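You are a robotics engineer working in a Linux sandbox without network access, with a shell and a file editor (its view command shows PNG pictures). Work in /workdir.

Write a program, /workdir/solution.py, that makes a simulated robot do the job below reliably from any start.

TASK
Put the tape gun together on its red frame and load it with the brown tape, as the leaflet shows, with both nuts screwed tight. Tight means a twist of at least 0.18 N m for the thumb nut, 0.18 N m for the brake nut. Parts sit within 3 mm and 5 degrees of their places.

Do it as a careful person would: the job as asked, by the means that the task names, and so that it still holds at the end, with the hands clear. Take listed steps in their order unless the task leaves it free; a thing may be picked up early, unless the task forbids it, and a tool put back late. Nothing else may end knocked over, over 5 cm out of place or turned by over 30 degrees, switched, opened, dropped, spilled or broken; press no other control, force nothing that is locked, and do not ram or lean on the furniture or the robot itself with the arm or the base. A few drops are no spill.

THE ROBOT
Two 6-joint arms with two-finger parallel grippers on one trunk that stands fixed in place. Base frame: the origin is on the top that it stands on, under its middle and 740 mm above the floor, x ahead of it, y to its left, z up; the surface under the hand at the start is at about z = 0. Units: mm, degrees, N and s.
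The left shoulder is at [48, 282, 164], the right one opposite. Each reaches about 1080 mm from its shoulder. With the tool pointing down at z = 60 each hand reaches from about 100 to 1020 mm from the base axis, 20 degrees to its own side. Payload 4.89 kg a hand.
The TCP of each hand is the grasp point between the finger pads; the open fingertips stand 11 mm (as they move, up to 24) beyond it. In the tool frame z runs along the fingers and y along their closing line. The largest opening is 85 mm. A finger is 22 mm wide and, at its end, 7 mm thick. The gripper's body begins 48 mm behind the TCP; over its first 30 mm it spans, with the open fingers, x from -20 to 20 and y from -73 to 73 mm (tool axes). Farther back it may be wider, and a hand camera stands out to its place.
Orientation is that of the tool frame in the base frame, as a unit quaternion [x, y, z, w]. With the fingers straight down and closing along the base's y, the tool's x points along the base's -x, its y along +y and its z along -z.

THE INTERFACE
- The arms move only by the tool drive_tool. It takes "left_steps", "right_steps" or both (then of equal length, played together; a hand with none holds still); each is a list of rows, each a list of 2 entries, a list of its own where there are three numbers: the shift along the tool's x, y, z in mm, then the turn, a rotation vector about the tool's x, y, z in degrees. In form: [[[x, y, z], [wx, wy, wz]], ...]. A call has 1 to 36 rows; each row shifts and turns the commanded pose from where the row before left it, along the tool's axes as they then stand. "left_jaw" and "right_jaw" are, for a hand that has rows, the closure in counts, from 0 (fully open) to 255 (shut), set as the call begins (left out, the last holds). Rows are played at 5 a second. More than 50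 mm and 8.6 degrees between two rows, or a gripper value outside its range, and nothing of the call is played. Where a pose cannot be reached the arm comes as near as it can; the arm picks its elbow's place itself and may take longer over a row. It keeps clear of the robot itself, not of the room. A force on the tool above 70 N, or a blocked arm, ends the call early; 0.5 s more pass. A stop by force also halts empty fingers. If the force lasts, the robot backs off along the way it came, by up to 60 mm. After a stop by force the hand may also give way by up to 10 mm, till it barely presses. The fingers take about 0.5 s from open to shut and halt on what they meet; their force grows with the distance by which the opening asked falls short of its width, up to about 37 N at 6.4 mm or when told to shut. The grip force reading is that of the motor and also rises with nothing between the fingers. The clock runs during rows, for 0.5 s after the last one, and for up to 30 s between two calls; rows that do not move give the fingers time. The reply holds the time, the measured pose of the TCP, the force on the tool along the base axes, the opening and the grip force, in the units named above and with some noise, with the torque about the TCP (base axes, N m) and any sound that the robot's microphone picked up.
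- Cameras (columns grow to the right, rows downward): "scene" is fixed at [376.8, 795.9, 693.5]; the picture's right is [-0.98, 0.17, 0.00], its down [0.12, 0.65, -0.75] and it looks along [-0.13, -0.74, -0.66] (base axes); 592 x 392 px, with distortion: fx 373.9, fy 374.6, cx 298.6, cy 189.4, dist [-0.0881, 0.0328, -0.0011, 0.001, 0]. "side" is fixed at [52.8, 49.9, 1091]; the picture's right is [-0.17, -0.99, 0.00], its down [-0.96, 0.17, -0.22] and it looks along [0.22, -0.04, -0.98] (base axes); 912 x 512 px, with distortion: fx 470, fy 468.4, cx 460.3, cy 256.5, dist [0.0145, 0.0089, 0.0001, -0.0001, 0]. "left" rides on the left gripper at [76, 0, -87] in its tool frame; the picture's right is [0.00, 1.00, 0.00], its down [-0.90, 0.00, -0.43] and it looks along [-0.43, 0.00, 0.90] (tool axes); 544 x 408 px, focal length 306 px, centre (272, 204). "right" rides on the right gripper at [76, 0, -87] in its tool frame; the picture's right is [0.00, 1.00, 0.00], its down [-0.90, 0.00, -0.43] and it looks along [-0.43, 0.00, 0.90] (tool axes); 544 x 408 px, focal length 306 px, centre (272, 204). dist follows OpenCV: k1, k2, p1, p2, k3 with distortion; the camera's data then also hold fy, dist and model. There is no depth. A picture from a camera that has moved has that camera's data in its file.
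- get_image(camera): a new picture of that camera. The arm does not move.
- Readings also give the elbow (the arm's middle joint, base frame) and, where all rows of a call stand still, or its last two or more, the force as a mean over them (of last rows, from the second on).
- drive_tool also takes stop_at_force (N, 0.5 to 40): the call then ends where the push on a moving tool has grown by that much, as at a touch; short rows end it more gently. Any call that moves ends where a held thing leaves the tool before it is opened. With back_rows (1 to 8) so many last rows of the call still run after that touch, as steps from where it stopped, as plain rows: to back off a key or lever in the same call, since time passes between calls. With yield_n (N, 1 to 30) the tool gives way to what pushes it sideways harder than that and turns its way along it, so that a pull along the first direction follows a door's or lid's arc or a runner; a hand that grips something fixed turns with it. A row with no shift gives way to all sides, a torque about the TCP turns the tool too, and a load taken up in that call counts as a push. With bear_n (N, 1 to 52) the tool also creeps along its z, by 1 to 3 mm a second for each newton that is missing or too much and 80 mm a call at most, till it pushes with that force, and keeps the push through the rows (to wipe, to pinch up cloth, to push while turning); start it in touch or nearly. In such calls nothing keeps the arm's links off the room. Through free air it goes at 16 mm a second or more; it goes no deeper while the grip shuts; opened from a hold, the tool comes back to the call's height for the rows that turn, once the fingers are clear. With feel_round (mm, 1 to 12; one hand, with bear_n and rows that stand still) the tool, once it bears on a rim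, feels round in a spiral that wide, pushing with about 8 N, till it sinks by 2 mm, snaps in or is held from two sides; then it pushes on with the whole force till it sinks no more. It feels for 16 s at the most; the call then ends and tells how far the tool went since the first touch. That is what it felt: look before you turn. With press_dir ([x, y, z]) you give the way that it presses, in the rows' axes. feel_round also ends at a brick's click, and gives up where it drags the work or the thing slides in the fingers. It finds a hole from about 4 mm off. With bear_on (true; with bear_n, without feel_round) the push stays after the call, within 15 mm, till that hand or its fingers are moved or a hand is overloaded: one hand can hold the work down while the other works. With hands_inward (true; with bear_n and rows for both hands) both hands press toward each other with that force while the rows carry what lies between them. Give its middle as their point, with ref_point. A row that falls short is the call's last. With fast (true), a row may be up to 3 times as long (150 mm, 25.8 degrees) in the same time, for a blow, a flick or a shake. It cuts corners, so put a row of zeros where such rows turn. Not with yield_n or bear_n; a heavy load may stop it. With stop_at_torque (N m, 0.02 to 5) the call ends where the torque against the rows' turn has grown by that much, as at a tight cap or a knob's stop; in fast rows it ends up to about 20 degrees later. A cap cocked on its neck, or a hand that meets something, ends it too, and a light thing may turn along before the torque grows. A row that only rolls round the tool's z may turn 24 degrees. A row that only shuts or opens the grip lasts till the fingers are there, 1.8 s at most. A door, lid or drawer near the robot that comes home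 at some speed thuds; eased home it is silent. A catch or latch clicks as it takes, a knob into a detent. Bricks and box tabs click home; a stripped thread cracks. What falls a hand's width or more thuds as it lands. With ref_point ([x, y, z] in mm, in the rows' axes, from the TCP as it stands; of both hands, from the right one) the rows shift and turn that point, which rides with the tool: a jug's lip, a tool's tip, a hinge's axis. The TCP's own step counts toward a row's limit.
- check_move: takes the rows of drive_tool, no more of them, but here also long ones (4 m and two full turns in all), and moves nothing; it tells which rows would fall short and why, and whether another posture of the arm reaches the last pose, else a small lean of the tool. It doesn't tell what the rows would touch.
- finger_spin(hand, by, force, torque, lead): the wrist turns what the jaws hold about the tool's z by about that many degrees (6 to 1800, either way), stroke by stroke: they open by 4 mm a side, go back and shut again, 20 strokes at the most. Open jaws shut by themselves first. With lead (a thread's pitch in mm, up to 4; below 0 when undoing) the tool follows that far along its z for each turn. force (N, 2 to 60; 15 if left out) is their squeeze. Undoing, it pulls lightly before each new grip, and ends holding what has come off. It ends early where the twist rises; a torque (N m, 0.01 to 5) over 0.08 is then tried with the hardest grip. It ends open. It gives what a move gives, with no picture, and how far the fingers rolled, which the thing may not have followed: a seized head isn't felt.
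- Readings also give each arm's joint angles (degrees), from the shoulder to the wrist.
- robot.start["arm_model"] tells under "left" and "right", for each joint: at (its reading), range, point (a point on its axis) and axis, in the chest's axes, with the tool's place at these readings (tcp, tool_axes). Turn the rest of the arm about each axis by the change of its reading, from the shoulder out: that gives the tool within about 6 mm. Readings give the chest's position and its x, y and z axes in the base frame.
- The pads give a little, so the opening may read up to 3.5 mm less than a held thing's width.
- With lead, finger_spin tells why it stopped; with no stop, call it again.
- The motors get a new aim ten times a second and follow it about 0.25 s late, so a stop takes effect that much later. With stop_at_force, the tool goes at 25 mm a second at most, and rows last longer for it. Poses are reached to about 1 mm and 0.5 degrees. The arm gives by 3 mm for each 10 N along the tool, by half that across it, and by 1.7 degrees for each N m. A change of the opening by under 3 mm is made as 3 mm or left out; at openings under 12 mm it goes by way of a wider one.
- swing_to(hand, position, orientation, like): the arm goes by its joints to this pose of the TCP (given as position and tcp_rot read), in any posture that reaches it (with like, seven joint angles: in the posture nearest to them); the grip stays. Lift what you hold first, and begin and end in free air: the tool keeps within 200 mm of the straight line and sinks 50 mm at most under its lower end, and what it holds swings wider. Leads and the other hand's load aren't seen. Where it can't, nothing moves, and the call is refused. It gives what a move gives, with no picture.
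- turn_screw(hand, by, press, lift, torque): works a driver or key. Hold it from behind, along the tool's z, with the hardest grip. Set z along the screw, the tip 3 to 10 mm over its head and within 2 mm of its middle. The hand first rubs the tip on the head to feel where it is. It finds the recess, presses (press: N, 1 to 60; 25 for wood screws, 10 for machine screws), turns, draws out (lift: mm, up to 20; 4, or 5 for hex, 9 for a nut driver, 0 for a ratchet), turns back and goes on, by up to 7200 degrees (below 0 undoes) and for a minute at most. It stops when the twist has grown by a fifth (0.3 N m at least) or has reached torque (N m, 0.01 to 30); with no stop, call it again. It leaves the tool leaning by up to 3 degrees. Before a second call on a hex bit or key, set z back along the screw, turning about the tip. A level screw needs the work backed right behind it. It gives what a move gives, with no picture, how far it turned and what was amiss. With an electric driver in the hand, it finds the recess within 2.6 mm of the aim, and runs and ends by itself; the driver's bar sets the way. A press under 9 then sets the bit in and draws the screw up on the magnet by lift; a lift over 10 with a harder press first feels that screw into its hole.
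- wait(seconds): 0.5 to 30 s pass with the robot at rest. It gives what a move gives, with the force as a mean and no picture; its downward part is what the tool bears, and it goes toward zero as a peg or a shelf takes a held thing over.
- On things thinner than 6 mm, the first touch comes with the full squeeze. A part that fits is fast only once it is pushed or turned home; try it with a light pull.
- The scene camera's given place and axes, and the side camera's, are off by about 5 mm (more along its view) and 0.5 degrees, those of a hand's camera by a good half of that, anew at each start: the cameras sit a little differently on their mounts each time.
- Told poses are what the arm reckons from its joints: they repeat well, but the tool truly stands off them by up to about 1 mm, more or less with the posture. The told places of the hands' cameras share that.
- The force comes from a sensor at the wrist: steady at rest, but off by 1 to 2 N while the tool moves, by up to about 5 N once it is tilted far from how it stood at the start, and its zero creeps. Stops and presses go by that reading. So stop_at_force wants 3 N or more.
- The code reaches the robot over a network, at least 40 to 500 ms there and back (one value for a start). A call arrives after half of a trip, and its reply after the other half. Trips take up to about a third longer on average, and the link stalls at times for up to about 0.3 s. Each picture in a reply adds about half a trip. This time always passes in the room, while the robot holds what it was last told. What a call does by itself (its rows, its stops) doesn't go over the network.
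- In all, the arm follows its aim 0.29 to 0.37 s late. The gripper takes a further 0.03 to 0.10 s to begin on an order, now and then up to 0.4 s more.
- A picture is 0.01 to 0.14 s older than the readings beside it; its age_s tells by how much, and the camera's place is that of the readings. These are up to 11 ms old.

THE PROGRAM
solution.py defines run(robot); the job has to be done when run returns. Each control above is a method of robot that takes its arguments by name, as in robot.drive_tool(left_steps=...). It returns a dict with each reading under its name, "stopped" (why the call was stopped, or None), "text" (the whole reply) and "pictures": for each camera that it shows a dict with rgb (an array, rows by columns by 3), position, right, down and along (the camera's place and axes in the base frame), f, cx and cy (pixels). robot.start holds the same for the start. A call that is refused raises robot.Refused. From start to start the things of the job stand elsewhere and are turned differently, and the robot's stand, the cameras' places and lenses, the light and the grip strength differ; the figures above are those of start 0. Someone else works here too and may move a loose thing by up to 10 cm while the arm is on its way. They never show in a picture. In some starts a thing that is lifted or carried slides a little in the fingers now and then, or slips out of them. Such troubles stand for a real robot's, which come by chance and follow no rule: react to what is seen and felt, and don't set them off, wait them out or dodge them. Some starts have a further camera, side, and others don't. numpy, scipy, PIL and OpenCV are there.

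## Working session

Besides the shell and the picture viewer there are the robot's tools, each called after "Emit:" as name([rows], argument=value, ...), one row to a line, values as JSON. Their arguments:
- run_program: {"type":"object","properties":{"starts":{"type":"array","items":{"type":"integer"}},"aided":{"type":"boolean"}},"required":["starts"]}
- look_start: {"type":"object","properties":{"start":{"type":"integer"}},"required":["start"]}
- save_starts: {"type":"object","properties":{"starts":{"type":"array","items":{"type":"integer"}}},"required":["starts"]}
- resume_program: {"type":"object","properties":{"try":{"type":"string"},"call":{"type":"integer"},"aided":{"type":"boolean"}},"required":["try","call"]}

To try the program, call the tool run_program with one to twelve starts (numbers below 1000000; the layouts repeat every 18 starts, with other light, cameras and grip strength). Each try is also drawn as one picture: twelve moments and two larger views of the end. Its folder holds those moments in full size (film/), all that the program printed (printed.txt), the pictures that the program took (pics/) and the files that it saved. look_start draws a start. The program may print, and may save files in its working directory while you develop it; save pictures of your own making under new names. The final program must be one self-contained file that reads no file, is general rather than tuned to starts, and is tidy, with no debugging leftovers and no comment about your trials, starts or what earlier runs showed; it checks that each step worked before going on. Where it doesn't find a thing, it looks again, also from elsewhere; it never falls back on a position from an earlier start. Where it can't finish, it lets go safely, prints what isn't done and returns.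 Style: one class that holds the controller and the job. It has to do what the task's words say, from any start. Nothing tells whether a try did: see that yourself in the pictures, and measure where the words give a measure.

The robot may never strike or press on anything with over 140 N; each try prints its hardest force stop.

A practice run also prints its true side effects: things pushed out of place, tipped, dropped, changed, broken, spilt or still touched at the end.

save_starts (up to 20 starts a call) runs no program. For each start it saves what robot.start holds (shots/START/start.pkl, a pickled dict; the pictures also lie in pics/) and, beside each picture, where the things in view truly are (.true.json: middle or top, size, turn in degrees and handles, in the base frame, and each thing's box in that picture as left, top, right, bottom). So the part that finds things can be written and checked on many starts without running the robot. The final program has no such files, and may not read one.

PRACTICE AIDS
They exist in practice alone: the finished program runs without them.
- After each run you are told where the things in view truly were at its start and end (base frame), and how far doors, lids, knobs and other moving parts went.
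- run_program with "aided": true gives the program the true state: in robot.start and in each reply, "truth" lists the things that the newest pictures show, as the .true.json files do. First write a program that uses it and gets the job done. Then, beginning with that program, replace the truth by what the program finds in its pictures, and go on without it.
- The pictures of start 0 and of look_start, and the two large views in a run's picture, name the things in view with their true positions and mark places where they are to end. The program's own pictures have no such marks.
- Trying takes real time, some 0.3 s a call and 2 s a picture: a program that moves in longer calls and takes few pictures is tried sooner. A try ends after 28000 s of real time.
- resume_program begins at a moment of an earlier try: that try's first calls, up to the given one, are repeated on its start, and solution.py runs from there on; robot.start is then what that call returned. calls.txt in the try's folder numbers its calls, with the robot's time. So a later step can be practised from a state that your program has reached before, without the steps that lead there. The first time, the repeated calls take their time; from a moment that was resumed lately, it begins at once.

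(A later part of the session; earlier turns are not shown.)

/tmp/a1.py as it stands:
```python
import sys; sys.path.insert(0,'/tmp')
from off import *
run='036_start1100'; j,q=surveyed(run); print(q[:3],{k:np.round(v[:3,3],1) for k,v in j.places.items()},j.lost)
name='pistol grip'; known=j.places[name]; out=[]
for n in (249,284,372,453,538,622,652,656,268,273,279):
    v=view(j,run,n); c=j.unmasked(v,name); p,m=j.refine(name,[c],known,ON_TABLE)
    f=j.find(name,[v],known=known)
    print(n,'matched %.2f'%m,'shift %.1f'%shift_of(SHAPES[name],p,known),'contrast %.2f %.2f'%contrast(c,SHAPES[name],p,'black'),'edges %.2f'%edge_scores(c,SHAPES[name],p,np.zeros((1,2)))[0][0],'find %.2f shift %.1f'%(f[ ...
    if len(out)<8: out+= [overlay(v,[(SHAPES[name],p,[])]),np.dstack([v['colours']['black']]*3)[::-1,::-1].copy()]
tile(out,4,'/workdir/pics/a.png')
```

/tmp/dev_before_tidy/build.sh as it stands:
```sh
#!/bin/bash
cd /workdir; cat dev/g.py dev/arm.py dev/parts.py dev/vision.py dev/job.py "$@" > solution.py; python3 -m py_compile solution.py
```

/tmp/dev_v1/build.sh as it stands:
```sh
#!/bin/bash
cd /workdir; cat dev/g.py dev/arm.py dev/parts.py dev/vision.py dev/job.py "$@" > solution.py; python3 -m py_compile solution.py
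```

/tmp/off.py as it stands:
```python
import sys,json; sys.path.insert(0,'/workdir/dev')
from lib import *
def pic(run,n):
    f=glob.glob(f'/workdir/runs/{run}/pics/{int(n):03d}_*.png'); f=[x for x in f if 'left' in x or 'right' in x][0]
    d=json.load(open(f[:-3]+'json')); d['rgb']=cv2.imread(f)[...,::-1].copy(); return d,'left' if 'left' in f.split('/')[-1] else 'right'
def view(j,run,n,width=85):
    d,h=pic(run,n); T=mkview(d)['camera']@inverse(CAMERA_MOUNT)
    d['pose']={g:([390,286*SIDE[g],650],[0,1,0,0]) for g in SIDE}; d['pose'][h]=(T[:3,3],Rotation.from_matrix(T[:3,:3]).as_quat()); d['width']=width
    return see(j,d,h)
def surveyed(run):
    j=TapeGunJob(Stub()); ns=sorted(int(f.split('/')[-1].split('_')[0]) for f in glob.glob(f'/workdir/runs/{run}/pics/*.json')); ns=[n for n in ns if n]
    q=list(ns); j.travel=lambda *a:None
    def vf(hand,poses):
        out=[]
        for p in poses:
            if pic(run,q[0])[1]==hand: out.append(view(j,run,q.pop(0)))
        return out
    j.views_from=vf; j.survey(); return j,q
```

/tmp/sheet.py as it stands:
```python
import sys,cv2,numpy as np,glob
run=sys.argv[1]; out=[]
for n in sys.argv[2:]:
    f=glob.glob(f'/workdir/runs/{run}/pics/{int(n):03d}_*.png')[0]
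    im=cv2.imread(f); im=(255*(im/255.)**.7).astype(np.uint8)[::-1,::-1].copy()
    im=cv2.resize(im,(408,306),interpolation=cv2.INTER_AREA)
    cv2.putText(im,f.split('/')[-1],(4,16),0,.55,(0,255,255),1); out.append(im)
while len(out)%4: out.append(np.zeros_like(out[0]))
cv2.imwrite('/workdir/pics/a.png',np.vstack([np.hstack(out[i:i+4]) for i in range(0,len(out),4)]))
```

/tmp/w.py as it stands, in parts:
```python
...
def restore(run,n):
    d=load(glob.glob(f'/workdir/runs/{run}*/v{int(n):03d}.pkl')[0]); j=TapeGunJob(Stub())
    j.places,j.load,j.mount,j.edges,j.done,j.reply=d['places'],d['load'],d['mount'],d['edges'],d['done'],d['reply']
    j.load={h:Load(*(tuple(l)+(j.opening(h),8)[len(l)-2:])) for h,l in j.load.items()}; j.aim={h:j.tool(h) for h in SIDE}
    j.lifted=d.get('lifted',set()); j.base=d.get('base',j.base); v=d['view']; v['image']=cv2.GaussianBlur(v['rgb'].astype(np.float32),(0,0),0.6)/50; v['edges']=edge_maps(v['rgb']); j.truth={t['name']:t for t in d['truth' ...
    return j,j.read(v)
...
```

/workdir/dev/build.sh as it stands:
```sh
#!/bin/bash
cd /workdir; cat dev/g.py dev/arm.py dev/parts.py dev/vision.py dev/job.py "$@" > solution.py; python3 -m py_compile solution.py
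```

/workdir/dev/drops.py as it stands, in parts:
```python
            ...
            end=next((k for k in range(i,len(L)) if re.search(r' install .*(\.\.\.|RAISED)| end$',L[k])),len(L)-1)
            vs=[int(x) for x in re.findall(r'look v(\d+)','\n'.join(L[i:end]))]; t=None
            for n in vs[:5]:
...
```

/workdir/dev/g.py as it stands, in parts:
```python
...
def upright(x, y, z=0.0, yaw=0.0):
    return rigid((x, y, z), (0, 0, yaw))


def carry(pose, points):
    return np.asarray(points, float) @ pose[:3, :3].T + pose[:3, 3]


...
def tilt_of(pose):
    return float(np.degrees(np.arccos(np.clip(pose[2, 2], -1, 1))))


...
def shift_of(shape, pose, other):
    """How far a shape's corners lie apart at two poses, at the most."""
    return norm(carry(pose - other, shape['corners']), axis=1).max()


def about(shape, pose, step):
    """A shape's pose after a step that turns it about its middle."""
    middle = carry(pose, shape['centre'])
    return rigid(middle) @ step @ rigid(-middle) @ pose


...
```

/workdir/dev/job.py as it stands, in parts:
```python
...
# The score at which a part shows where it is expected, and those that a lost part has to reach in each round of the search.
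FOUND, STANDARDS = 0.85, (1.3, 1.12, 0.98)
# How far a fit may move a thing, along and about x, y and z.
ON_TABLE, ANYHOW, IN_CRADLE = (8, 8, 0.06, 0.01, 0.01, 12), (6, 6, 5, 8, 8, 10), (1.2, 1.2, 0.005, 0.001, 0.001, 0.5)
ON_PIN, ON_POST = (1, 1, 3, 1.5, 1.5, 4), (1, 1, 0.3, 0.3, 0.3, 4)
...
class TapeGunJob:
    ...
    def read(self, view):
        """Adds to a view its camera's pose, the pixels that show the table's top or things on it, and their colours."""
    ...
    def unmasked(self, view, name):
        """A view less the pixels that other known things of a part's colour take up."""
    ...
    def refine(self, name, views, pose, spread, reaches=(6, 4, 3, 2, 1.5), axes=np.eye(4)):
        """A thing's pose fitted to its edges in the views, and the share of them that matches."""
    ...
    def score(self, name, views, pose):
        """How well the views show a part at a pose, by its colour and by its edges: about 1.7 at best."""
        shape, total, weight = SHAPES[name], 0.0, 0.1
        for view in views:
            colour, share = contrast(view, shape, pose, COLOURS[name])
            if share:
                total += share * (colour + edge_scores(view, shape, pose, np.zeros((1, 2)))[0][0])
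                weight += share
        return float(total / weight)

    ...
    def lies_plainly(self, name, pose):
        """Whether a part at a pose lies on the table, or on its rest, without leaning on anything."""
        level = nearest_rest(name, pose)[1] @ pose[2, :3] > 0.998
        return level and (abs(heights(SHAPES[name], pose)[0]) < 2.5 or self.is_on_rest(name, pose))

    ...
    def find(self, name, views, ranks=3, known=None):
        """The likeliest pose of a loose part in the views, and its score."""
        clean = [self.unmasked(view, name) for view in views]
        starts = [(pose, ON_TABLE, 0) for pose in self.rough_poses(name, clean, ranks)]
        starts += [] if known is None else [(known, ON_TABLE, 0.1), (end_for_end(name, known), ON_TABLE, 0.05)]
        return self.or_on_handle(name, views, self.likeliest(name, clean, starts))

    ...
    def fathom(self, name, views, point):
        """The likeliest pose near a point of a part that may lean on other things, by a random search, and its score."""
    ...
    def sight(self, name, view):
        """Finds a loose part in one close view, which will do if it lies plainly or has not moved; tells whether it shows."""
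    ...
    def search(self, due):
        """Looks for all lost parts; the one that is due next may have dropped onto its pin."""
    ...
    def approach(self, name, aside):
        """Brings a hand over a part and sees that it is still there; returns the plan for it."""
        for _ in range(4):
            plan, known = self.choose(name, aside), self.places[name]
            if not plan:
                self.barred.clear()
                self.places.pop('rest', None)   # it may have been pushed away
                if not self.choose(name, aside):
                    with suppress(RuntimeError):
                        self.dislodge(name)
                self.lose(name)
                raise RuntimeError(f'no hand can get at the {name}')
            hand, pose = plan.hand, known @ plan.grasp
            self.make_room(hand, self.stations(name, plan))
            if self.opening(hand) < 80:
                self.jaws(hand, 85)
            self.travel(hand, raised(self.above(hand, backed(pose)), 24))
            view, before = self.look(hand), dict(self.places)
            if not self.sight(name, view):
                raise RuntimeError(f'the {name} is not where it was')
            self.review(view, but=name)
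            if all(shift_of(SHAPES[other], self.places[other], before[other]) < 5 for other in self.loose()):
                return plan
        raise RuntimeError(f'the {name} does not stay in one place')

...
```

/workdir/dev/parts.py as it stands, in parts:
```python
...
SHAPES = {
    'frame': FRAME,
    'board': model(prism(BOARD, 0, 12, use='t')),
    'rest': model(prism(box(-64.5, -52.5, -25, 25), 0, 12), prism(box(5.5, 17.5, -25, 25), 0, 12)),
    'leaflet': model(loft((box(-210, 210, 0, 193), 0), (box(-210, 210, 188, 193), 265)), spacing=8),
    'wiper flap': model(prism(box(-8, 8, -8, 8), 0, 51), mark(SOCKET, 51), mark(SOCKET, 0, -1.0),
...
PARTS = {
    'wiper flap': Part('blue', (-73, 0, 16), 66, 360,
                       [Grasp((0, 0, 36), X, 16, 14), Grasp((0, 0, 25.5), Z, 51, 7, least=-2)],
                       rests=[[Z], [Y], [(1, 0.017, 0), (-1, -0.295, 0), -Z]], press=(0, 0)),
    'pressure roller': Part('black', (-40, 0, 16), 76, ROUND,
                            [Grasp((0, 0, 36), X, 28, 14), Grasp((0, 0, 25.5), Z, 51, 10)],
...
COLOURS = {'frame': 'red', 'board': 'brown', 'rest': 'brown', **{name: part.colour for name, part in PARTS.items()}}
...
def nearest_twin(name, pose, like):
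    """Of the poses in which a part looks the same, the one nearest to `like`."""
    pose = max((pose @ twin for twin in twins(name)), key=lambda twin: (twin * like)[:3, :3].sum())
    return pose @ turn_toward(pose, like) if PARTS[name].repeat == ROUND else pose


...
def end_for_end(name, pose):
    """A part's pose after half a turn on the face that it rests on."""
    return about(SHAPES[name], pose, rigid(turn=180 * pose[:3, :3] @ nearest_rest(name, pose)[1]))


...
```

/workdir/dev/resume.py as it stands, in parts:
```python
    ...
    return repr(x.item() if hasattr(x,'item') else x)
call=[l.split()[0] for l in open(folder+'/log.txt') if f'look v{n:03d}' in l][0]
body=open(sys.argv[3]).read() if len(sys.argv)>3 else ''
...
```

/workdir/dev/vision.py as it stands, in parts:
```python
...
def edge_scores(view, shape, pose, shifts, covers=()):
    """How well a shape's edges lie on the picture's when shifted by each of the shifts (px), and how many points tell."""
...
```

View /workdir/pics/a.png

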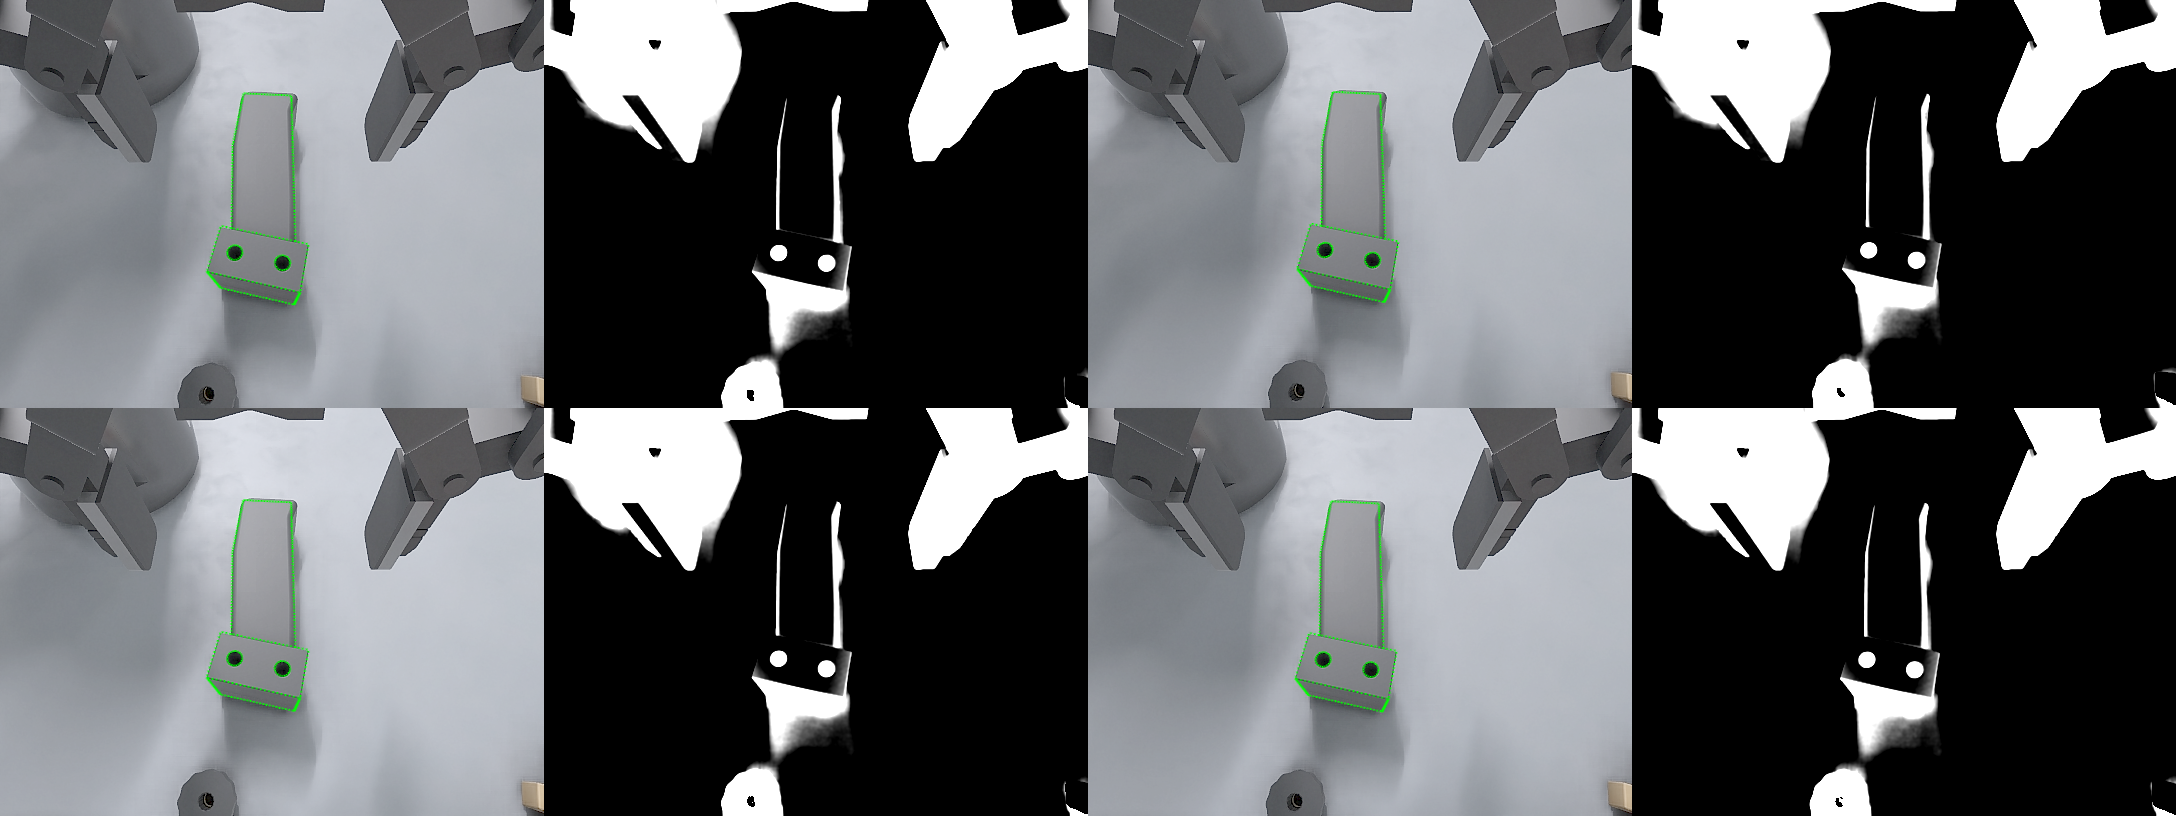

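```bash
cd /workdir; python3 /tmp/sheet.py 036_start1100 652 656 664 669 688 694 698 703 707 712 717 725 729 739 744 752; cat > /tmp/a2.py <<'E'
import sys; sys.path.insert(0,'/tmp')
from w import *
import re
rng=np.random.default_rng(1); pos={}; neg={}
for folder in sorted(glob.glob('/workdir/runs/029_*')+glob.glob('/workdir/runs/019_*')):
    try: L=open(folder+'/log.txt').read().split('\n')
    except: continue
    run=folder.split('/')[-1]; last=None
    for l in L:
        m=re.search(r'look v(\d+)',l)
        if m: last=m.group(1)
        m=re.search(r'sight (\w+ \w+) view -> True',l)
        if not m: continue
        name=m.group(1); j,v=restore(run,last)
        if name not in j.places: continue
        c=j.unmasked(v,name); sh=SHAPES[name]; true,s=j.find(name,[v],known=j.places[name])
        def test(known):
            p,mt=j.refine(name,[c],known,ON_TABLE); return mt,edge_scores(c,sh,p,np.zeros((1,2)))[0][0],shift_of(sh,nearest_twin(name,p,known),known),shift_of(sh,nearest_twin(name,p,true),true),j.score(name,[c],p)
        pos.setdefault(name,[]).append(test(true))
        for k in range(10):
            d=rng.uniform(4,40); a=rng.uniform(0,7); known=about(sh,true,upright(d*np.cos(a),d*np.sin(a),0,rng.normal(0,15)+180*(k%3==0)))
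            if k==0: known=end_for_end(name,true)
            r=test(known)
            if r[3]>2.5: neg.setdefault(name,[]).append(r)
for n in pos:
    P,N=np.array(pos[n]),np.array(neg[n])
    print(f'{n:16s} right n={len(P)} edges min/med {P[:,1].min():.2f} {np.median(P[:,1]):.2f} matched min {P[:,0].min():.2f} score min {P[:,4].min():.2f} | wrong n={len(N)} edges max/99% {N[:,1].max():.2f} {np.percentile(N[:,1],99):.2f} matched max {N[:,0].max():.2f}')
E
time python3 /tmp/a2.py
```

```text
wiper flap       right n=16 edges min/med 0.77 0.87 matched min 0.75 score min 1.27 | wrong n=160 edges max/99% 0.52 0.48 matched max 0.59
pressure roller  right n=15 edges min/med 0.83 0.89 matched min 0.83 score min 1.41 | wrong n=131 edges max/99% 0.41 0.35 matched max 0.50
brake disc       right n=19 edges min/med 0.87 0.91 matched min 0.78 score min 1.66 | wrong n=170 edges max/99% 0.55 0.54 matched max 0.48
pistol grip      right n=16 edges min/med 0.85 0.90 matched min 0.61 score min 0.86 | wrong n=158 edges max/99% 0.43 0.42 matched max 0.52
cheek bar        right n=16 edges min/med 0.91 0.95 matched min 0.83 score min 1.66 | wrong n=160 edges max/99% 0.78 0.77 matched max 0.83
thumb nut        right n=23 edges min/med 0.79 0.89 matched min 0.73 score min 0.95 | wrong n=208 edges max/99% 0.58 0.54 matched max 0.54
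tape hub         right n=16 edges min/med 0.83 0.89 matched min 0.84 score min 1.65 | wrong n=144 edges max/99% 0.70 0.42 matched max 0.45
parcel tape      right n=17 edges min/med 0.86 0.92 matched min 0.85 score min 1.42 | wrong n=153 edges max/99% 0.57 0.53 matched max 0.43
brake nut        right n=17 edges min/med 0.41 0.63 matched min 0.70 score min 1.22 | wrong n=153 edges max/99% 0.45 0.35 matched max 0.49
real	2m28.640s
user	2m43.626s
sys	0m0.188s
```

View /workdir/pics/a.png

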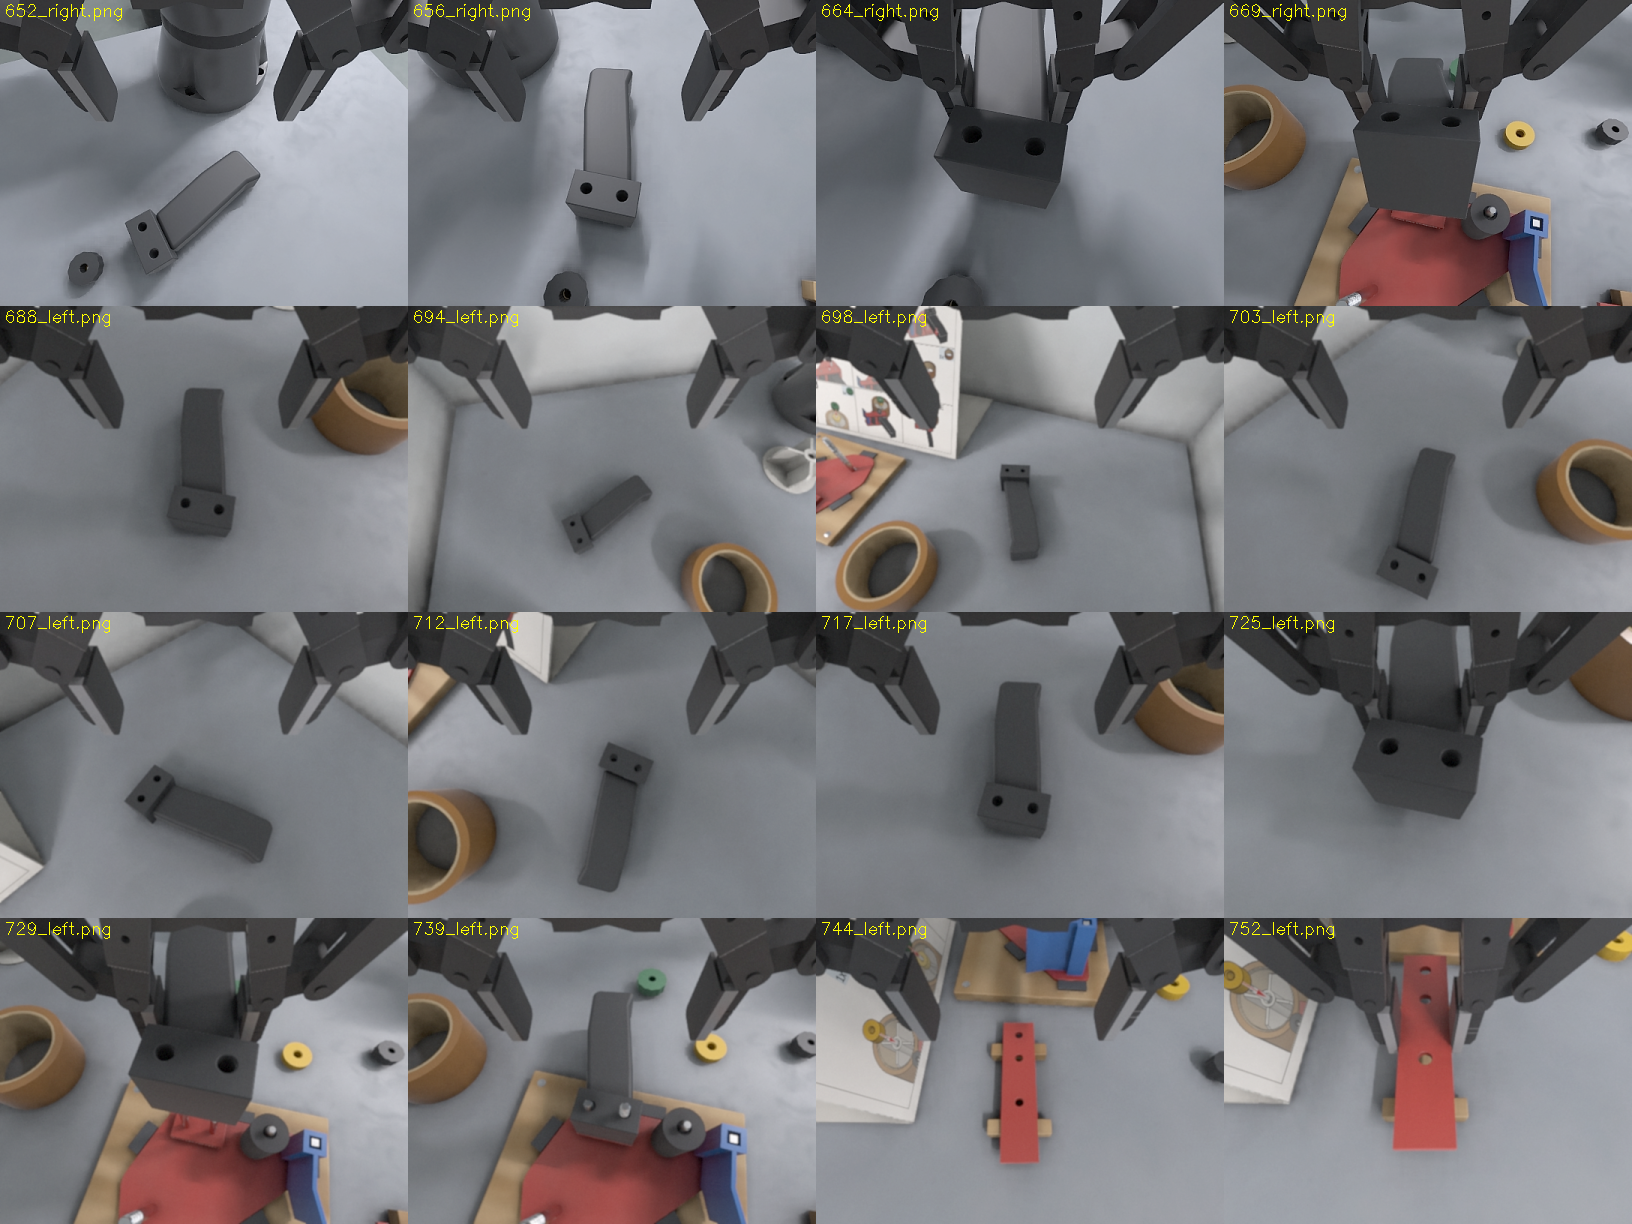

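```bash
cd /workdir; cp dev/job.py /tmp/job_v1.py; python3 - <<'E'
p='dev/job.py'; s=open(p).read()
def rep(a,b):
    global s
    assert s.count(a)==1,a
    s=s.replace(a,b)
rep("""                total += share * (colour + edge_scores(view, shape, pose, np.zeros((1, 2)))[0][0])
""","""                edges = edge_scores(view, shape, pose, np.zeros((1, 2)))[0][0]
                if COLOURS[name] == 'black' and edges > CLEAR_EDGES:    # glare can make black as bright as the table
                    colour = max(colour, 2 * (edges - CLEAR_EDGES))
                total += share * (colour + edges)
""")
rep("""FOUND, STANDARDS = 0.85, (1.3, 1.12, 0.98)
""","""FOUND, STANDARDS = 0.85, (1.3, 1.12, 0.98)
CLEAR_EDGES = 0.7   # the share of a black part's edges from which on they make up for its colour
""")
rep("""            if not self.sight(name, view):
                raise RuntimeError(f'the {name} is not where it was')
""","""            if not self.sight(name, view):
                if self.lies_plainly(name, known):
                    self.barred.append((hand, pose))    # if it is there after all, it shows badly from here
                raise RuntimeError(f'the {name} is not where it was')
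""")
open(p,'w').write(s)
E
python3 /tmp/a1.py
cat > /tmp/a3.py <<'E'
import sys; sys.path.insert(0,'/tmp')
from off import *
import lib
for run in sys.argv[1:]:
    res=[]
    for ce in (9,0.7):
        lib.CLEAR_EDGES=ce
        try: j,q=surveyed(run); res.append(j)
        except Exception as e: print(run,'replay failed',e); break
    else:
        a,b=res; print(run,'lost',list(a.lost),list(b.lost),'largest change %.1f'%max(norm(carry(a.places[n]-b.places[n],SHAPES[n]['centre'])) for n in PARTS if n in a.places and n in b.places),flush=True)
E
ls runs | grep -E '^03[2-6]_' > /tmp/list; nproc; time (cat /tmp/list | xargs -P 3 -n 5 timeout 560 python3 /tmp/a3.py)
```

```text
[109, 118, 123] {'leaflet': array([532.,  80.,   0.]), 'frame': array([387.4,  42.3,  -0.1]), 'board': array([387.4,  42.3,  -0.1]), 'pistol grip': array([269.9, 287.2,   0. ]), 'cheek bar': array([438.8, 225.8,  12. ]), 'rest': array([438.8, 225.8,   0. ]), 'parcel tape': array([ 355. , -160.9,    0. ]), 'tape hub': array([ 174.9, -301.7,   -0. ]), 'wiper flap': array([379.6, 312.6,  -0. ]), 'pressure roller': array([318. , 448.7,  -0. ]), 'brake nut': array([203.8,  44. ,  -0. ]), 'brake disc': array([280.6,  40.1,   0. ]), 'thumb nut': array([256.7, 219.1,  -0. ])} {}
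249 matched 0.82 shift 0.2 contrast -0.03 1.00 edges 0.95 find 1.31 shift 0.2
284 matched 0.81 shift 0.3 contrast -0.01 1.00 edges 0.94 find 1.30 shift 0.3
372 matched 0.83 shift 0.3 contrast -0.03 1.00 edges 0.95 find 1.31 shift 0.3
453 matched 0.82 shift 0.2 contrast -0.02 1.00 edges 0.95 find 1.31 shift 0.2
538 matched 0.85 shift 0.4 contrast -0.02 1.00 edges 0.95 find 1.31 shift 0.4
622 matched 0.76 shift 0.3 contrast -0.01 1.00 edges 0.94 find 1.29 shift 0.3
652 matched 0.80 shift 0.7 contrast 0.15 1.00 edges 0.94 find 1.29 shift 0.7
656 matched 0.73 shift 0.4 contrast -0.00 1.00 edges 0.94 find 1.29 shift 0.4
268 matched 0.80 shift 0.8 contrast 0.89 1.00 edges 0.94 find 1.66 shift 0.8
273 matched 0.81 shift 0.7 contrast 0.74 1.00 edges 0.92 find 1.51 shift 0.7
279 matched 0.80 shift 0.5 contrast 0.15 1.00 edges 0.94 find 1.30 shift 0.5
2
032_start76 lost [] [] largest change 0.0
032_start71 lost [] [] largest change 0.3
033_start81 lost [] [] largest change 0.0
033_start77 lost [] [] largest change 0.0
032_start72 lost [] [] largest change 0.0
033_start82 lost [] [] largest change 0.0
033_start78 lost [] [] largest change 0.0
032_start73 lost [] [] largest change 0.0
034_start83 lost [] [] largest change 0.0
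033_start79 lost [] [] largest change 0.0
032_start74 lost [] [] largest change 0.0
034_start84 lost [] [] largest change 0.0
Still running in the background as job /tmp/bash_jobs.1000/2701d260d237 (pid 28863).
```

```bash
tail -n +14 /tmp/bash_jobs.1000/2701d260d237/stdout; cat /tmp/bash_jobs.1000/2701d260d237/stderr; cd /workdir; ls runs | grep -E '^030_'; grep -h "fathom" runs/030_*/log.txt | wc -l; grep -h "fathom" runs/030_*/log.txt | grep -E "roller|grip|thumb" | cut -c1-150 | head -40
```

```text
032_start76 lost [] [] largest change 0.0
032_start71 lost [] [] largest change 0.3
033_start81 lost [] [] largest change 0.0
033_start77 lost [] [] largest change 0.0
032_start72 lost [] [] largest change 0.0
033_start82 lost [] [] largest change 0.0
033_start78 lost [] [] largest change 0.0
032_start73 lost [] [] largest change 0.0
034_start83 lost [] [] largest change 0.0
033_start79 lost [] [] largest change 0.0
032_start74 lost [] [] largest change 0.0
034_start84 lost [] [] largest change 0.0
035_start1091 lost [] [] largest change 0.0
034_start86 lost [] [] largest change 0.0
036_start1096 lost [] [] largest change 0.0
035_start1092 lost [] [] largest change 0.0
034_start87 lost [] [] largest change 0.0
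036_start1097 lost [] [] largest change 0.0
034_start88 lost [] [] largest change 0.0
035_start1093 lost [] [] largest change 0.0
036_start1098 lost [] [] largest change 0.0
035_start1089 lost [] [] largest change 0.0
035_start1094 lost [] [] largest change 0.0
036_start1099 lost [] [] largest change 0.0

real	18m40.040s
user	36m55.890s
sys	0m4.130s
030_start18
030_start19
030_start20
030_start21
030_start22
124
 294   643       fathom pressure roller [3] -> (<359.7 131.6 14.0 y-142.6 t90.0> 1.50)
 388   876       fathom pistol grip [3] -> (<474.5 293.2 -0.1 y-169.8 t1.5> 1.53)
 570  1290       fathom thumb nut [3] -> (<272.0 -139.8 0.0 y-1.8 t0.0> 1.65)
 234   476       fathom pressure roller [3] -> (<278.8 168.2 -0.0 y-8.5 t0.0> 1.67)
 302   628       fathom pistol grip [3] -> (<437.1 179.8 -0.0 y174.6 t0.0> 1.50)
 542  1136       fathom thumb nut [3] -> (<302.3 37.4 16.0 y177.4 t0.0> 1.66)
 353   859       fathom pistol grip [3] -> (<269.5 287.1 -0.4 y-170.7 t0.3> 1.50)
 392   953       fathom pressure roller [3] -> (<395.2 340.7 0.0 y10.0 t0.0> 1.55)
 488  1162       fathom pistol grip [3] -> (<198.4 272.3 45.3 y-165.2 t6.8> 1.07)
 533  1270       fathom pistol grip [3] -> (<351.1 -156.5 -42.8 y-31.8 t72.4> 0.72)
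 583  1392       fathom pistol grip [3] -> (<198.4 271.4 45.3 y-165.2 t6.8> 0.83)
 609  1462       fathom pistol grip [3] -> (<222.9 271.4 10.5 y170.0 t16.9> 1.13)
 639  1540       fathom pistol grip [3] -> (<214.6 273.0 0.0 y165.5 t0.0> 1.00)
 687  1648       fathom pistol grip [3] -> (<342.9 -125.9 -35.7 y-84.2 t80.4> 0.77)
 739  1777       fathom pistol grip [3] -> (<326.7 -164.6 12.0 y-29.4 t90.0> 0.70)
 763  1845       fathom pistol grip [3] -> (<221.9 272.1 36.9 y172.0 t90.4> 1.21)
 811  1978       fathom pistol grip [3] -> (<198.5 270.9 45.3 y-165.5 t6.8> 0.90)
 854  2080       fathom pistol grip [3] -> (<224.5 272.5 37.8 y173.4 t94.5> 1.21)
 908  2230       fathom pistol grip [3] -> (<343.6 -128.7 -38.0 y-84.0 t76.7> 0.74)
 933  2301       fathom pistol grip [3] -> (<233.3 274.0 0.0 y178.6 t0.0> 0.83)
 978  2405       fathom pistol grip [3] -> (<200.3 270.2 45.4 y-164.4 t6.8> 1.04)
1033  2556       fathom pistol grip [3] -> (<349.5 -157.3 -48.2 y-13.4 t73.4> 0.67)
1056  2617       fathom pistol grip [3] -> (<224.4 272.6 34.3 y172.2 t85.9> 1.22)
1082  2684       fathom pistol grip [3] -> (<224.3 272.3 37.0 y172.7 t93.0> 1.26)
1131  2798       fathom pistol grip [3] -> (<344.7 -120.1 -35.1 y-85.7 t80.8> 0.68)
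1181  2931       fathom pistol grip [3] -> (<347.0 -126.7 -35.1 y-87.9 t76.7> 0.74)
1205  3001       fathom pistol grip [3] -> (<224.3 272.3 37.1 y172.8 t92.7> 1.23)
1253  3136       fathom pistol grip [3] -> (<229.3 273.4 38.3 y174.5 t94.4> 1.10)
1303  3252       fathom pistol grip [3] -> (<228.8 273.1 35.9 y176.6 t89.9> 1.22)
1361  3401       fathom pistol grip [3] -> (<228.5 273.6 34.9 y174.6 t89.3> 0.97)
1384  3469       fathom pistol grip [3] -> (<229.4 273.5 38.3 y175.0 t94.6> 1.10)
1440  3581       fathom pistol grip [3] -> (<228.9 273.3 36.1 y174.1 t90.2> 1.22)
1487  3713       fathom pistol grip [3] -> (<233.0 273.7 36.1 y178.8 t90.0> 0.89)
1539  3827       fathom pistol grip [3] -> (<230.2 273.7 38.7 y175.3 t98.9> 0.95)
1586  3955       fathom pistol grip [3] -> (<230.3 270.8 13.9 y172.8 t17.7> 0.99)
1610  4019       fathom pistol grip [3] -> (<229.7 273.5 37.3 y174.9 t92.8> 1.05)
1664  4137       fathom pistol grip [3] -> (<233.4 274.3 36.1 y179.0 t90.0> 1.08)
1712  4262       fathom pistol grip [3] -> (<229.8 273.4 36.1 y177.1 t90.0> 1.21)
1753  4372       fathom pistol grip [3] -> (<230.2 274.1 35.2 y175.5 t89.4> 1.02)
1807  4485       fathom pistol grip [3] -> (<230.3 273.5 36.1 y177.7 t90.0> 1.01)
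```

```bash
cd /workdir; cat > /tmp/a4.py <<'E'
import sys; sys.path.insert(0,'/tmp')
from w import *
import lib,re,w
cases=[]
for folder in sorted(glob.glob('/workdir/runs/030_*')+glob.glob('/workdir/runs/029_*')+glob.glob('/workdir/runs/02[0-8]_*')):
    try: L=open(folder+'/log.txt').read().split('\n')
    except: continue
    run=folder.split('/')[-1]; looks=[]; c=0
    for l in L:
        m=re.search(r'look v(\d+)',l)
        if m: looks.append(m.group(1))
        m=re.search(r'fathom (pressure roller|pistol grip|thumb nut) \[3\]',l)
        if m and c<7: cases.append((run,m.group(1),looks[-3:])); c+=1
part=int(sys.argv[1])
for run,name,ns in cases[part::2][:17]:
    try:
        J=[restore(run,n) for n in ns]; j=J[-1][0]; views=[v for _,v in J]; point=carry(j.places.pop(name),SHAPES[name]['centre'])
    except Exception as e: print(run,name,'skip',repr(e)); continue
    r=[]
    for ce in (9,0.7):
        lib.CLEAR_EDGES=ce; j.random=np.random.default_rng(0); r.append(j.fathom(name,views,point))
    (a,sa),(b,sb)=r
    print(run,ns[-1],name,'old %.2f new %.2f change %.1f mm'%(sa,sb,shift_of(SHAPES[name],nearest_twin(name,b,a),a)),'at',np.round(carry(b,SHAPES[name]['centre'])),'tilt %.0f'%tilt_of(b),flush=True)
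E
export OMP_NUM_THREADS=1 OPENBLAS_NUM_THREADS=1; (timeout 560 python3 /tmp/a4.py 0 > /tmp/o0 2>&1 & timeout 560 python3 /tmp/a4.py 1 > /tmp/o1 2>&1; wait); sort /tmp/o0 /tmp/o1
```

```text
025_start41 035 pistol grip old 1.46 new 1.46 change 0.0 mm at [387.  87.  22.] tilt 0
025_start41 057 thumb nut old 1.44 new 1.44 change 0.0 mm at [158. 323.   8.] tilt 0
025_start42 033 pistol grip old 1.75 new 1.75 change 0.0 mm at [156. 141.  22.] tilt 0
025_start45 033 pistol grip old 1.54 new 1.54 change 0.0 mm at [126. 161.  22.] tilt 0
025_start45 055 thumb nut old 1.49 new 1.49 change 0.0 mm at [318. 136.   8.] tilt 180
025_start46 033 pistol grip old 1.53 new 1.53 change 0.0 mm at [333. 184.  22.] tilt 0
025_start46 079 thumb nut old 1.42 new 1.42 change 0.0 mm at [341. -65.  65.] tilt 2
025_start46 084 thumb nut old 1.55 new 1.55 change 0.0 mm at [341. -65.  64.] tilt 1
025_start46 089 thumb nut old 1.56 new 1.56 change 0.0 mm at [341. -64.  64.] tilt 1
025_start46 094 thumb nut old 1.36 new 1.36 change 0.0 mm at [305. -71.  14.] tilt 113
025_start46 099 thumb nut old 1.57 new 1.57 change 0.0 mm at [341. -65.  65.] tilt 1
025_start46 104 thumb nut old 1.35 new 1.35 change 0.0 mm at [305. -71.  15.] tilt 114
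027_start46 021 thumb nut old 1.47 new 1.47 change 0.0 mm at [341. -65.  64.] tilt 2
027_start46 026 thumb nut old 1.10 new 1.10 change 0.0 mm at [ 737. -333.   15.] tilt 124
027_start46 037 thumb nut old 1.40 new 1.40 change 0.0 mm at [341. -65.  64.] tilt 1
027_start46 042 thumb nut old 1.35 new 1.35 change 0.0 mm at [307. -70.  17.] tilt 113
027_start46 047 thumb nut old 1.57 new 1.57 change 0.0 mm at [341. -65.  65.] tilt 1
027_start46 052 thumb nut old 1.58 new 1.58 change 0.0 mm at [341. -65.  65.] tilt 1
027_start46 057 thumb nut old 0.92 new 0.92 change 0.0 mm at [ 739. -311.   13.] tilt 125
028_start46 005 thumb nut old 1.52 new 1.52 change 0.0 mm at [341. -65.  64.] tilt 2
029_start59 036 pistol grip old 1.52 new 1.52 change 0.0 mm at [340. 313.  22.] tilt 0
030_start18 044 pressure roller old 1.50 new 1.50 change 0.0 mm at [344. 152.  14.] tilt 90
030_start18 057 pistol grip old 1.51 new 1.51 change 0.0 mm at [446. 341.  22.] tilt 0
030_start18 086 thumb nut old 1.66 new 1.66 change 0.0 mm at [ 272. -140.    8.] tilt 0
030_start19 040 pressure roller old 1.67 new 1.67 change 0.0 mm at [279. 168.  25.] tilt 0
030_start19 051 pistol grip old 1.50 new 1.50 change 0.0 mm at [423. 235.  22.] tilt 0
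030_start19 090 thumb nut old 1.66 new 1.66 change 0.0 mm at [302.  37.   8.] tilt 180
030_start20 059 pistol grip old 1.51 new 1.60 change 0.0 mm at [241. 337.  22.] tilt 0
030_start20 066 pressure roller old 1.55 new 1.55 change 0.0 mm at [395. 341.  26.] tilt 0
030_start20 079 pistol grip old 1.22 new 1.32 change 2.0 mm at [199. 328.  25.] tilt 93
030_start20 089 pistol grip old 0.78 new 0.78 change 0.0 mm at [ 349. -164.   65.] tilt 90
030_start20 100 pistol grip old 0.83 new 0.84 change 0.0 mm at [205. 325.  17.] tilt 173
030_start20 105 pistol grip old 1.24 new 1.37 change 1.0 mm at [199. 328.  25.] tilt 93
030_start20 111 pistol grip old 1.19 new 1.39 change 4.3 mm at [198. 327.  25.] tilt 90
```

```bash
cd /workdir; dev/build.sh; awk 'length>130' solution.py | wc -l; diff dev/final_v1.py solution.py; cp solution.py dev/final_v2.py
```

```text
0
765a766
> CLEAR_EDGES = 0.7   # the share of a black part's edges from which on they make up for its colour
1032c1033,1036
<                 total += share * (colour + edge_scores(view, shape, pose, np.zeros((1, 2)))[0][0])
---
>                 edges = edge_scores(view, shape, pose, np.zeros((1, 2)))[0][0]
>                 if COLOURS[name] == 'black' and edges > CLEAR_EDGES:    # glare can make black as bright as the table
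>                     colour = max(colour, 2 * (edges - CLEAR_EDGES))
>                 total += share * (colour + edges)
1487a1492,1493
>                 if self.lies_plainly(name, known):
>                     self.barred.append((hand, pose))    # if it is there after all, it shows badly from here
```

Emit:
run_program(starts=[1100,1101,1102,1103,1104,1105])

```text
start 1100: the program ran to its end; ended at 1324 s after 436 calls; force stops 0; side effects: none; picture: runs/037_start1100/film.png
truly, at the start (base frame, mm): wiper flap middle [380.0, 291.0, 26.0], turned 178.0 degrees; pressure roller middle [319.0, 448.0, 26.0], turned -126.0 degrees; pistol grip middle [241.0, 338.0, 22.0], turned -171.0 degrees; cheek bar middle [437.0, 250.0, 14.0], turned -86.0 degrees; tape hub middle [175.0, -301.0, 26.0], turned 58.0 degrees; parcel tape middle [355.0, -161.0, 24.0], turned 131.0 degrees; brake disc middle [281.0, 40.0, 5.0], turned -99.0 degrees; thumb nut middle [257.0, 219.0, 8.0], turned 67.0 degrees; brake nut middle [204.0, 44.0, 8.0], turned 173.0 degrees; leaflet middle [629.0, 82.0, 133.0], turned -87.0 degrees; tape gun frame middle [431.0, 52.0, 52.0], turned -90.0 degrees; rib rest middle [437.0, 250.0, 6.0], turned 4.0 degrees
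truly, at the end (base frame, mm): wiper flap middle [409.0, 115.0, 42.0], turned -90.0 degrees; pressure roller middle [387.0, 82.0, 42.0], turned 120.0 degrees; pistol grip middle [333.0, 22.0, 46.0], turned -90.0 degrees; cheek bar middle [388.0, 65.0, 70.0], turned -90.0 degrees; tape hub middle [457.0, 7.0, 42.0], turned -180.0 degrees; parcel tape middle [456.0, 6.0, 43.0], turned 132.0 degrees; brake disc middle [457.0, 7.0, 73.0], turned -96.0 degrees; thumb nut middle [387.0, 42.0, 80.0], turned -38.0 degrees; brake nut middle [457.0, 6.0, 86.0], turned 148.0 degrees; rib rest middle [438.0, 250.0, 6.0], turned 5.0 degrees
Fitting the brake nut: a part slipped out of the fingers.

start 1101: the program ran to its end; ended at 1189 s after 440 calls; force stops 0; side effects: none; picture: runs/037_start1101/film.png
truly, at the start (base frame, mm): wiper flap middle [302.0, 194.0, 26.0], turned -23.0 degrees; pressure roller middle [299.0, -77.0, 26.0], turned -105.0 degrees; pistol grip middle [431.0, 321.0, 22.0], turned 115.0 degrees; cheek bar middle [397.0, 157.0, 14.0], turned -104.0 degrees; tape hub middle [158.0, 7.0, 26.0], turned 124.0 degrees; parcel tape middle [566.0, -418.0, 24.0], turned 156.0 degrees; brake disc middle [108.0, -266.0, 5.0], turned -142.0 degrees; thumb nut middle [476.0, 111.0, 8.0], turned 54.0 degrees; brake nut middle [455.0, -306.0, 8.0], turned 123.0 degrees; leaflet middle [632.0, 2.0, 133.0], turned -90.0 degrees; rib rest middle [397.0, 157.0, 6.0], turned -14.0 degrees; tape gun frame middle [431.0, -48.0, 52.0], turned -90.0 degrees
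truly, at the end (base frame, mm): wiper flap middle [409.0, 15.0, 42.0], turned -89.0 degrees; pressure roller middle [387.0, -19.0, 42.0], turned -24.0 degrees; pistol grip middle [333.0, -78.0, 46.0], turned -90.0 degrees; cheek bar middle [388.0, -36.0, 70.0], turned -90.0 degrees; tape hub middle [458.0, -93.0, 42.0], turned 0.0 degrees; parcel tape middle [457.0, -93.0, 43.0], turned 113.0 degrees; brake disc middle [457.0, -94.0, 73.0], turned -113.0 degrees; thumb nut middle [387.0, -59.0, 80.0], turned -63.0 degrees; brake nut middle [457.0, -94.0, 86.0], turned 61.0 degrees
Fitting the pressure roller: the pressure roller is not where it was.

start 1102: the program ran to its end; ended at 1272 s after 494 calls; force stops 0; side effects: none; picture: runs/037_start1102/film.png
truly, at the start (base frame, mm): wiper flap middle [220.0, 87.0, 26.0], turned 58.0 degrees; pressure roller middle [227.0, -157.0, 26.0], turned 28.0 degrees; pistol grip middle [437.0, 362.0, 22.0], turned -67.0 degrees; cheek bar middle [396.0, 114.0, 14.0], turned -62.0 degrees; tape hub middle [187.0, -52.0, 26.0], turned 107.0 degrees; parcel tape middle [383.0, -404.0, 24.0], turned -136.0 degrees; brake disc middle [270.0, -366.0, 5.0], turned 164.0 degrees; thumb nut middle [161.0, 202.0, 8.0], turned -19.0 degrees; brake nut middle [233.0, -438.0, 8.0], turned -1.0 degrees; leaflet middle [576.0, -45.0, 133.0], turned -90.0 degrees; tape gun frame middle [381.0, -98.0, 52.0], turned -90.0 degrees; rib rest middle [396.0, 114.0, 6.0], turned 28.0 degrees
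truly, at the end (base frame, mm): wiper flap middle [361.0, -34.0, 42.0], turned -90.0 degrees; pressure roller middle [338.0, -68.0, 42.0], turned 158.0 degrees; pistol grip middle [284.0, -127.0, 46.0], turned -91.0 degrees; cheek bar middle [339.0, -84.0, 70.0], turned -91.0 degrees; tape hub middle [408.0, -144.0, 42.0], turned 87.0 degrees; parcel tape middle [407.0, -144.0, 43.0], turned -106.0 degrees; brake disc middle [408.0, -144.0, 73.0], turned 179.0 degrees; thumb nut middle [338.0, -108.0, 80.0], turned -106.0 degrees; brake nut middle [407.0, -144.0, 86.0], turned -9.0 degrees
Fitting the pressure roller: a part slipped out of the fingers.
Fitting the pressure roller: a part slipped out of the fingers.

start 1103: the program ran to its end; ended at 1221 s after 454 calls; force stops 0; side effects: none; picture: runs/037_start1103/film.png
truly, at the start (base frame, mm): wiper flap middle [252.0, 137.0, 26.0], turned -101.0 degrees; pressure roller middle [170.0, 132.0, 26.0], turned 19.0 degrees; pistol grip middle [344.0, 314.0, 22.0], turned -76.0 degrees; cheek bar middle [330.0, 189.0, 14.0], turned -92.0 degrees; tape hub middle [229.0, -40.0, 26.0], turned -162.0 degrees; parcel tape middle [265.0, -300.0, 24.0], turned -22.0 degrees; brake disc middle [460.0, -227.0, 5.0], turned 34.0 degrees; thumb nut middle [158.0, 325.0, 8.0], turned 70.0 degrees; brake nut middle [371.0, -199.0, 8.0], turned 82.0 degrees; leaflet middle [634.0, 77.0, 133.0], turned -92.0 degrees; rib rest middle [330.0, 189.0, 6.0], turned -2.0 degrees; tape gun frame middle [431.0, -48.0, 52.0], turned -90.0 degrees
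truly, at the end (base frame, mm): wiper flap middle [408.0, 16.0, 42.0], turned -89.0 degrees; pressure roller middle [387.0, -18.0, 42.0], turned -16.0 degrees; pistol grip middle [334.0, -80.0, 46.0], turned -89.0 degrees; cheek bar middle [388.0, -35.0, 70.0], turned -89.0 degrees; tape hub middle [458.0, -92.0, 42.0], turned -179.0 degrees; parcel tape middle [458.0, -91.0, 43.0], turned 23.0 degrees; brake disc middle [458.0, -92.0, 73.0], turned 35.0 degrees; thumb nut middle [388.0, -58.0, 80.0], turned -123.0 degrees; brake nut middle [458.0, -92.0, 86.0], turned 59.0 degrees
Fitting the pressure roller: a part slipped out of the fingers.

start 1104: the program ran to its end; ended at 1164 s after 447 calls; force stops 0; side effects: none; picture: runs/037_start1104/film.png
truly, at the start (base frame, mm): wiper flap middle [175.0, 126.0, 26.0], turned -173.0 degrees; pressure roller middle [183.0, 40.0, 26.0], turned -18.0 degrees; pistol grip middle [82.0, 230.0, 22.0], turned 161.0 degrees; cheek bar middle [310.0, 139.0, 14.0], turned -99.0 degrees; tape hub middle [55.0, -292.0, 26.0], turned -53.0 degrees; parcel tape middle [397.0, -359.0, 24.0], turned 17.0 degrees; brake disc middle [334.0, -240.0, 5.0], turned -95.0 degrees; thumb nut middle [189.0, -249.0, 8.0], turned 6.0 degrees; brake nut middle [171.0, -349.0, 8.0], turned 115.0 degrees; leaflet middle [478.0, -31.0, 133.0], turned -89.0 degrees; tape gun frame middle [281.0, -98.0, 52.0], turned -90.0 degrees; rib rest middle [310.0, 139.0, 6.0], turned -9.0 degrees
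truly, at the end (base frame, mm): wiper flap middle [259.0, -34.0, 42.0], turned -90.0 degrees; pressure roller middle [237.0, -68.0, 42.0], turned -43.0 degrees; pistol grip middle [183.0, -128.0, 46.0], turned -90.0 degrees; cheek bar middle [238.0, -85.0, 70.0], turned -90.0 degrees; tape hub middle [307.0, -143.0, 42.0], turned -90.0 degrees; parcel tape middle [307.0, -143.0, 43.0], turned 18.0 degrees; brake disc middle [307.0, -143.0, 73.0], turned -89.0 degrees; thumb nut middle [237.0, -108.0, 80.0], turned -32.0 degrees; brake nut middle [308.0, -143.0, 86.0], turned 170.0 degrees
Fitting the tape hub: the tape hub has slid too far in the fingers.
Fitting the tape hub: a part slipped out of the fingers.

start 1105: the program ran to its end; ended at 1054 s after 399 calls; force stops 0; side effects: none; picture: runs/037_start1105/film.png
truly, at the start (base frame, mm): wiper flap middle [211.0, 69.0, 26.0], turned -138.0 degrees; pressure roller middle [316.0, 470.0, 26.0], turned 79.0 degrees; pistol grip middle [255.0, 302.0, 22.0], turned 30.0 degrees; cheek bar middle [415.0, 263.0, 14.0], turned -69.0 degrees; tape hub middle [159.0, -154.0, 26.0], turned 144.0 degrees; parcel tape middle [419.0, -218.0, 24.0], turned 65.0 degrees; brake disc middle [249.0, -353.0, 5.0], turned 137.0 degrees; thumb nut middle [343.0, 173.0, 8.0], turned -44.0 degrees; brake nut middle [260.0, -64.0, 8.0], turned 176.0 degrees; leaflet middle [634.0, 78.0, 133.0], turned -91.0 degrees; rib rest middle [415.0, 263.0, 6.0], turned 21.0 degrees; tape gun frame middle [431.0, 2.0, 52.0], turned -90.0 degrees
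truly, at the end (base frame, mm): wiper flap middle [409.0, 65.0, 42.0], turned -90.0 degrees; pressure roller middle [387.0, 31.0, 42.0], turned -31.0 degrees; pistol grip middle [334.0, -29.0, 46.0], turned -90.0 degrees; cheek bar middle [388.0, 14.0, 70.0], turned -90.0 degrees; tape hub middle [458.0, -43.0, 42.0], turned -179.0 degrees; parcel tape middle [458.0, -43.0, 43.0], turned 65.0 degrees; brake disc middle [458.0, -43.0, 73.0], turned 165.0 degrees; thumb nut middle [387.0, -9.0, 80.0], turned -131.0 degrees; brake nut middle [458.0, -43.0, 86.0], turned 76.0 degrees
```

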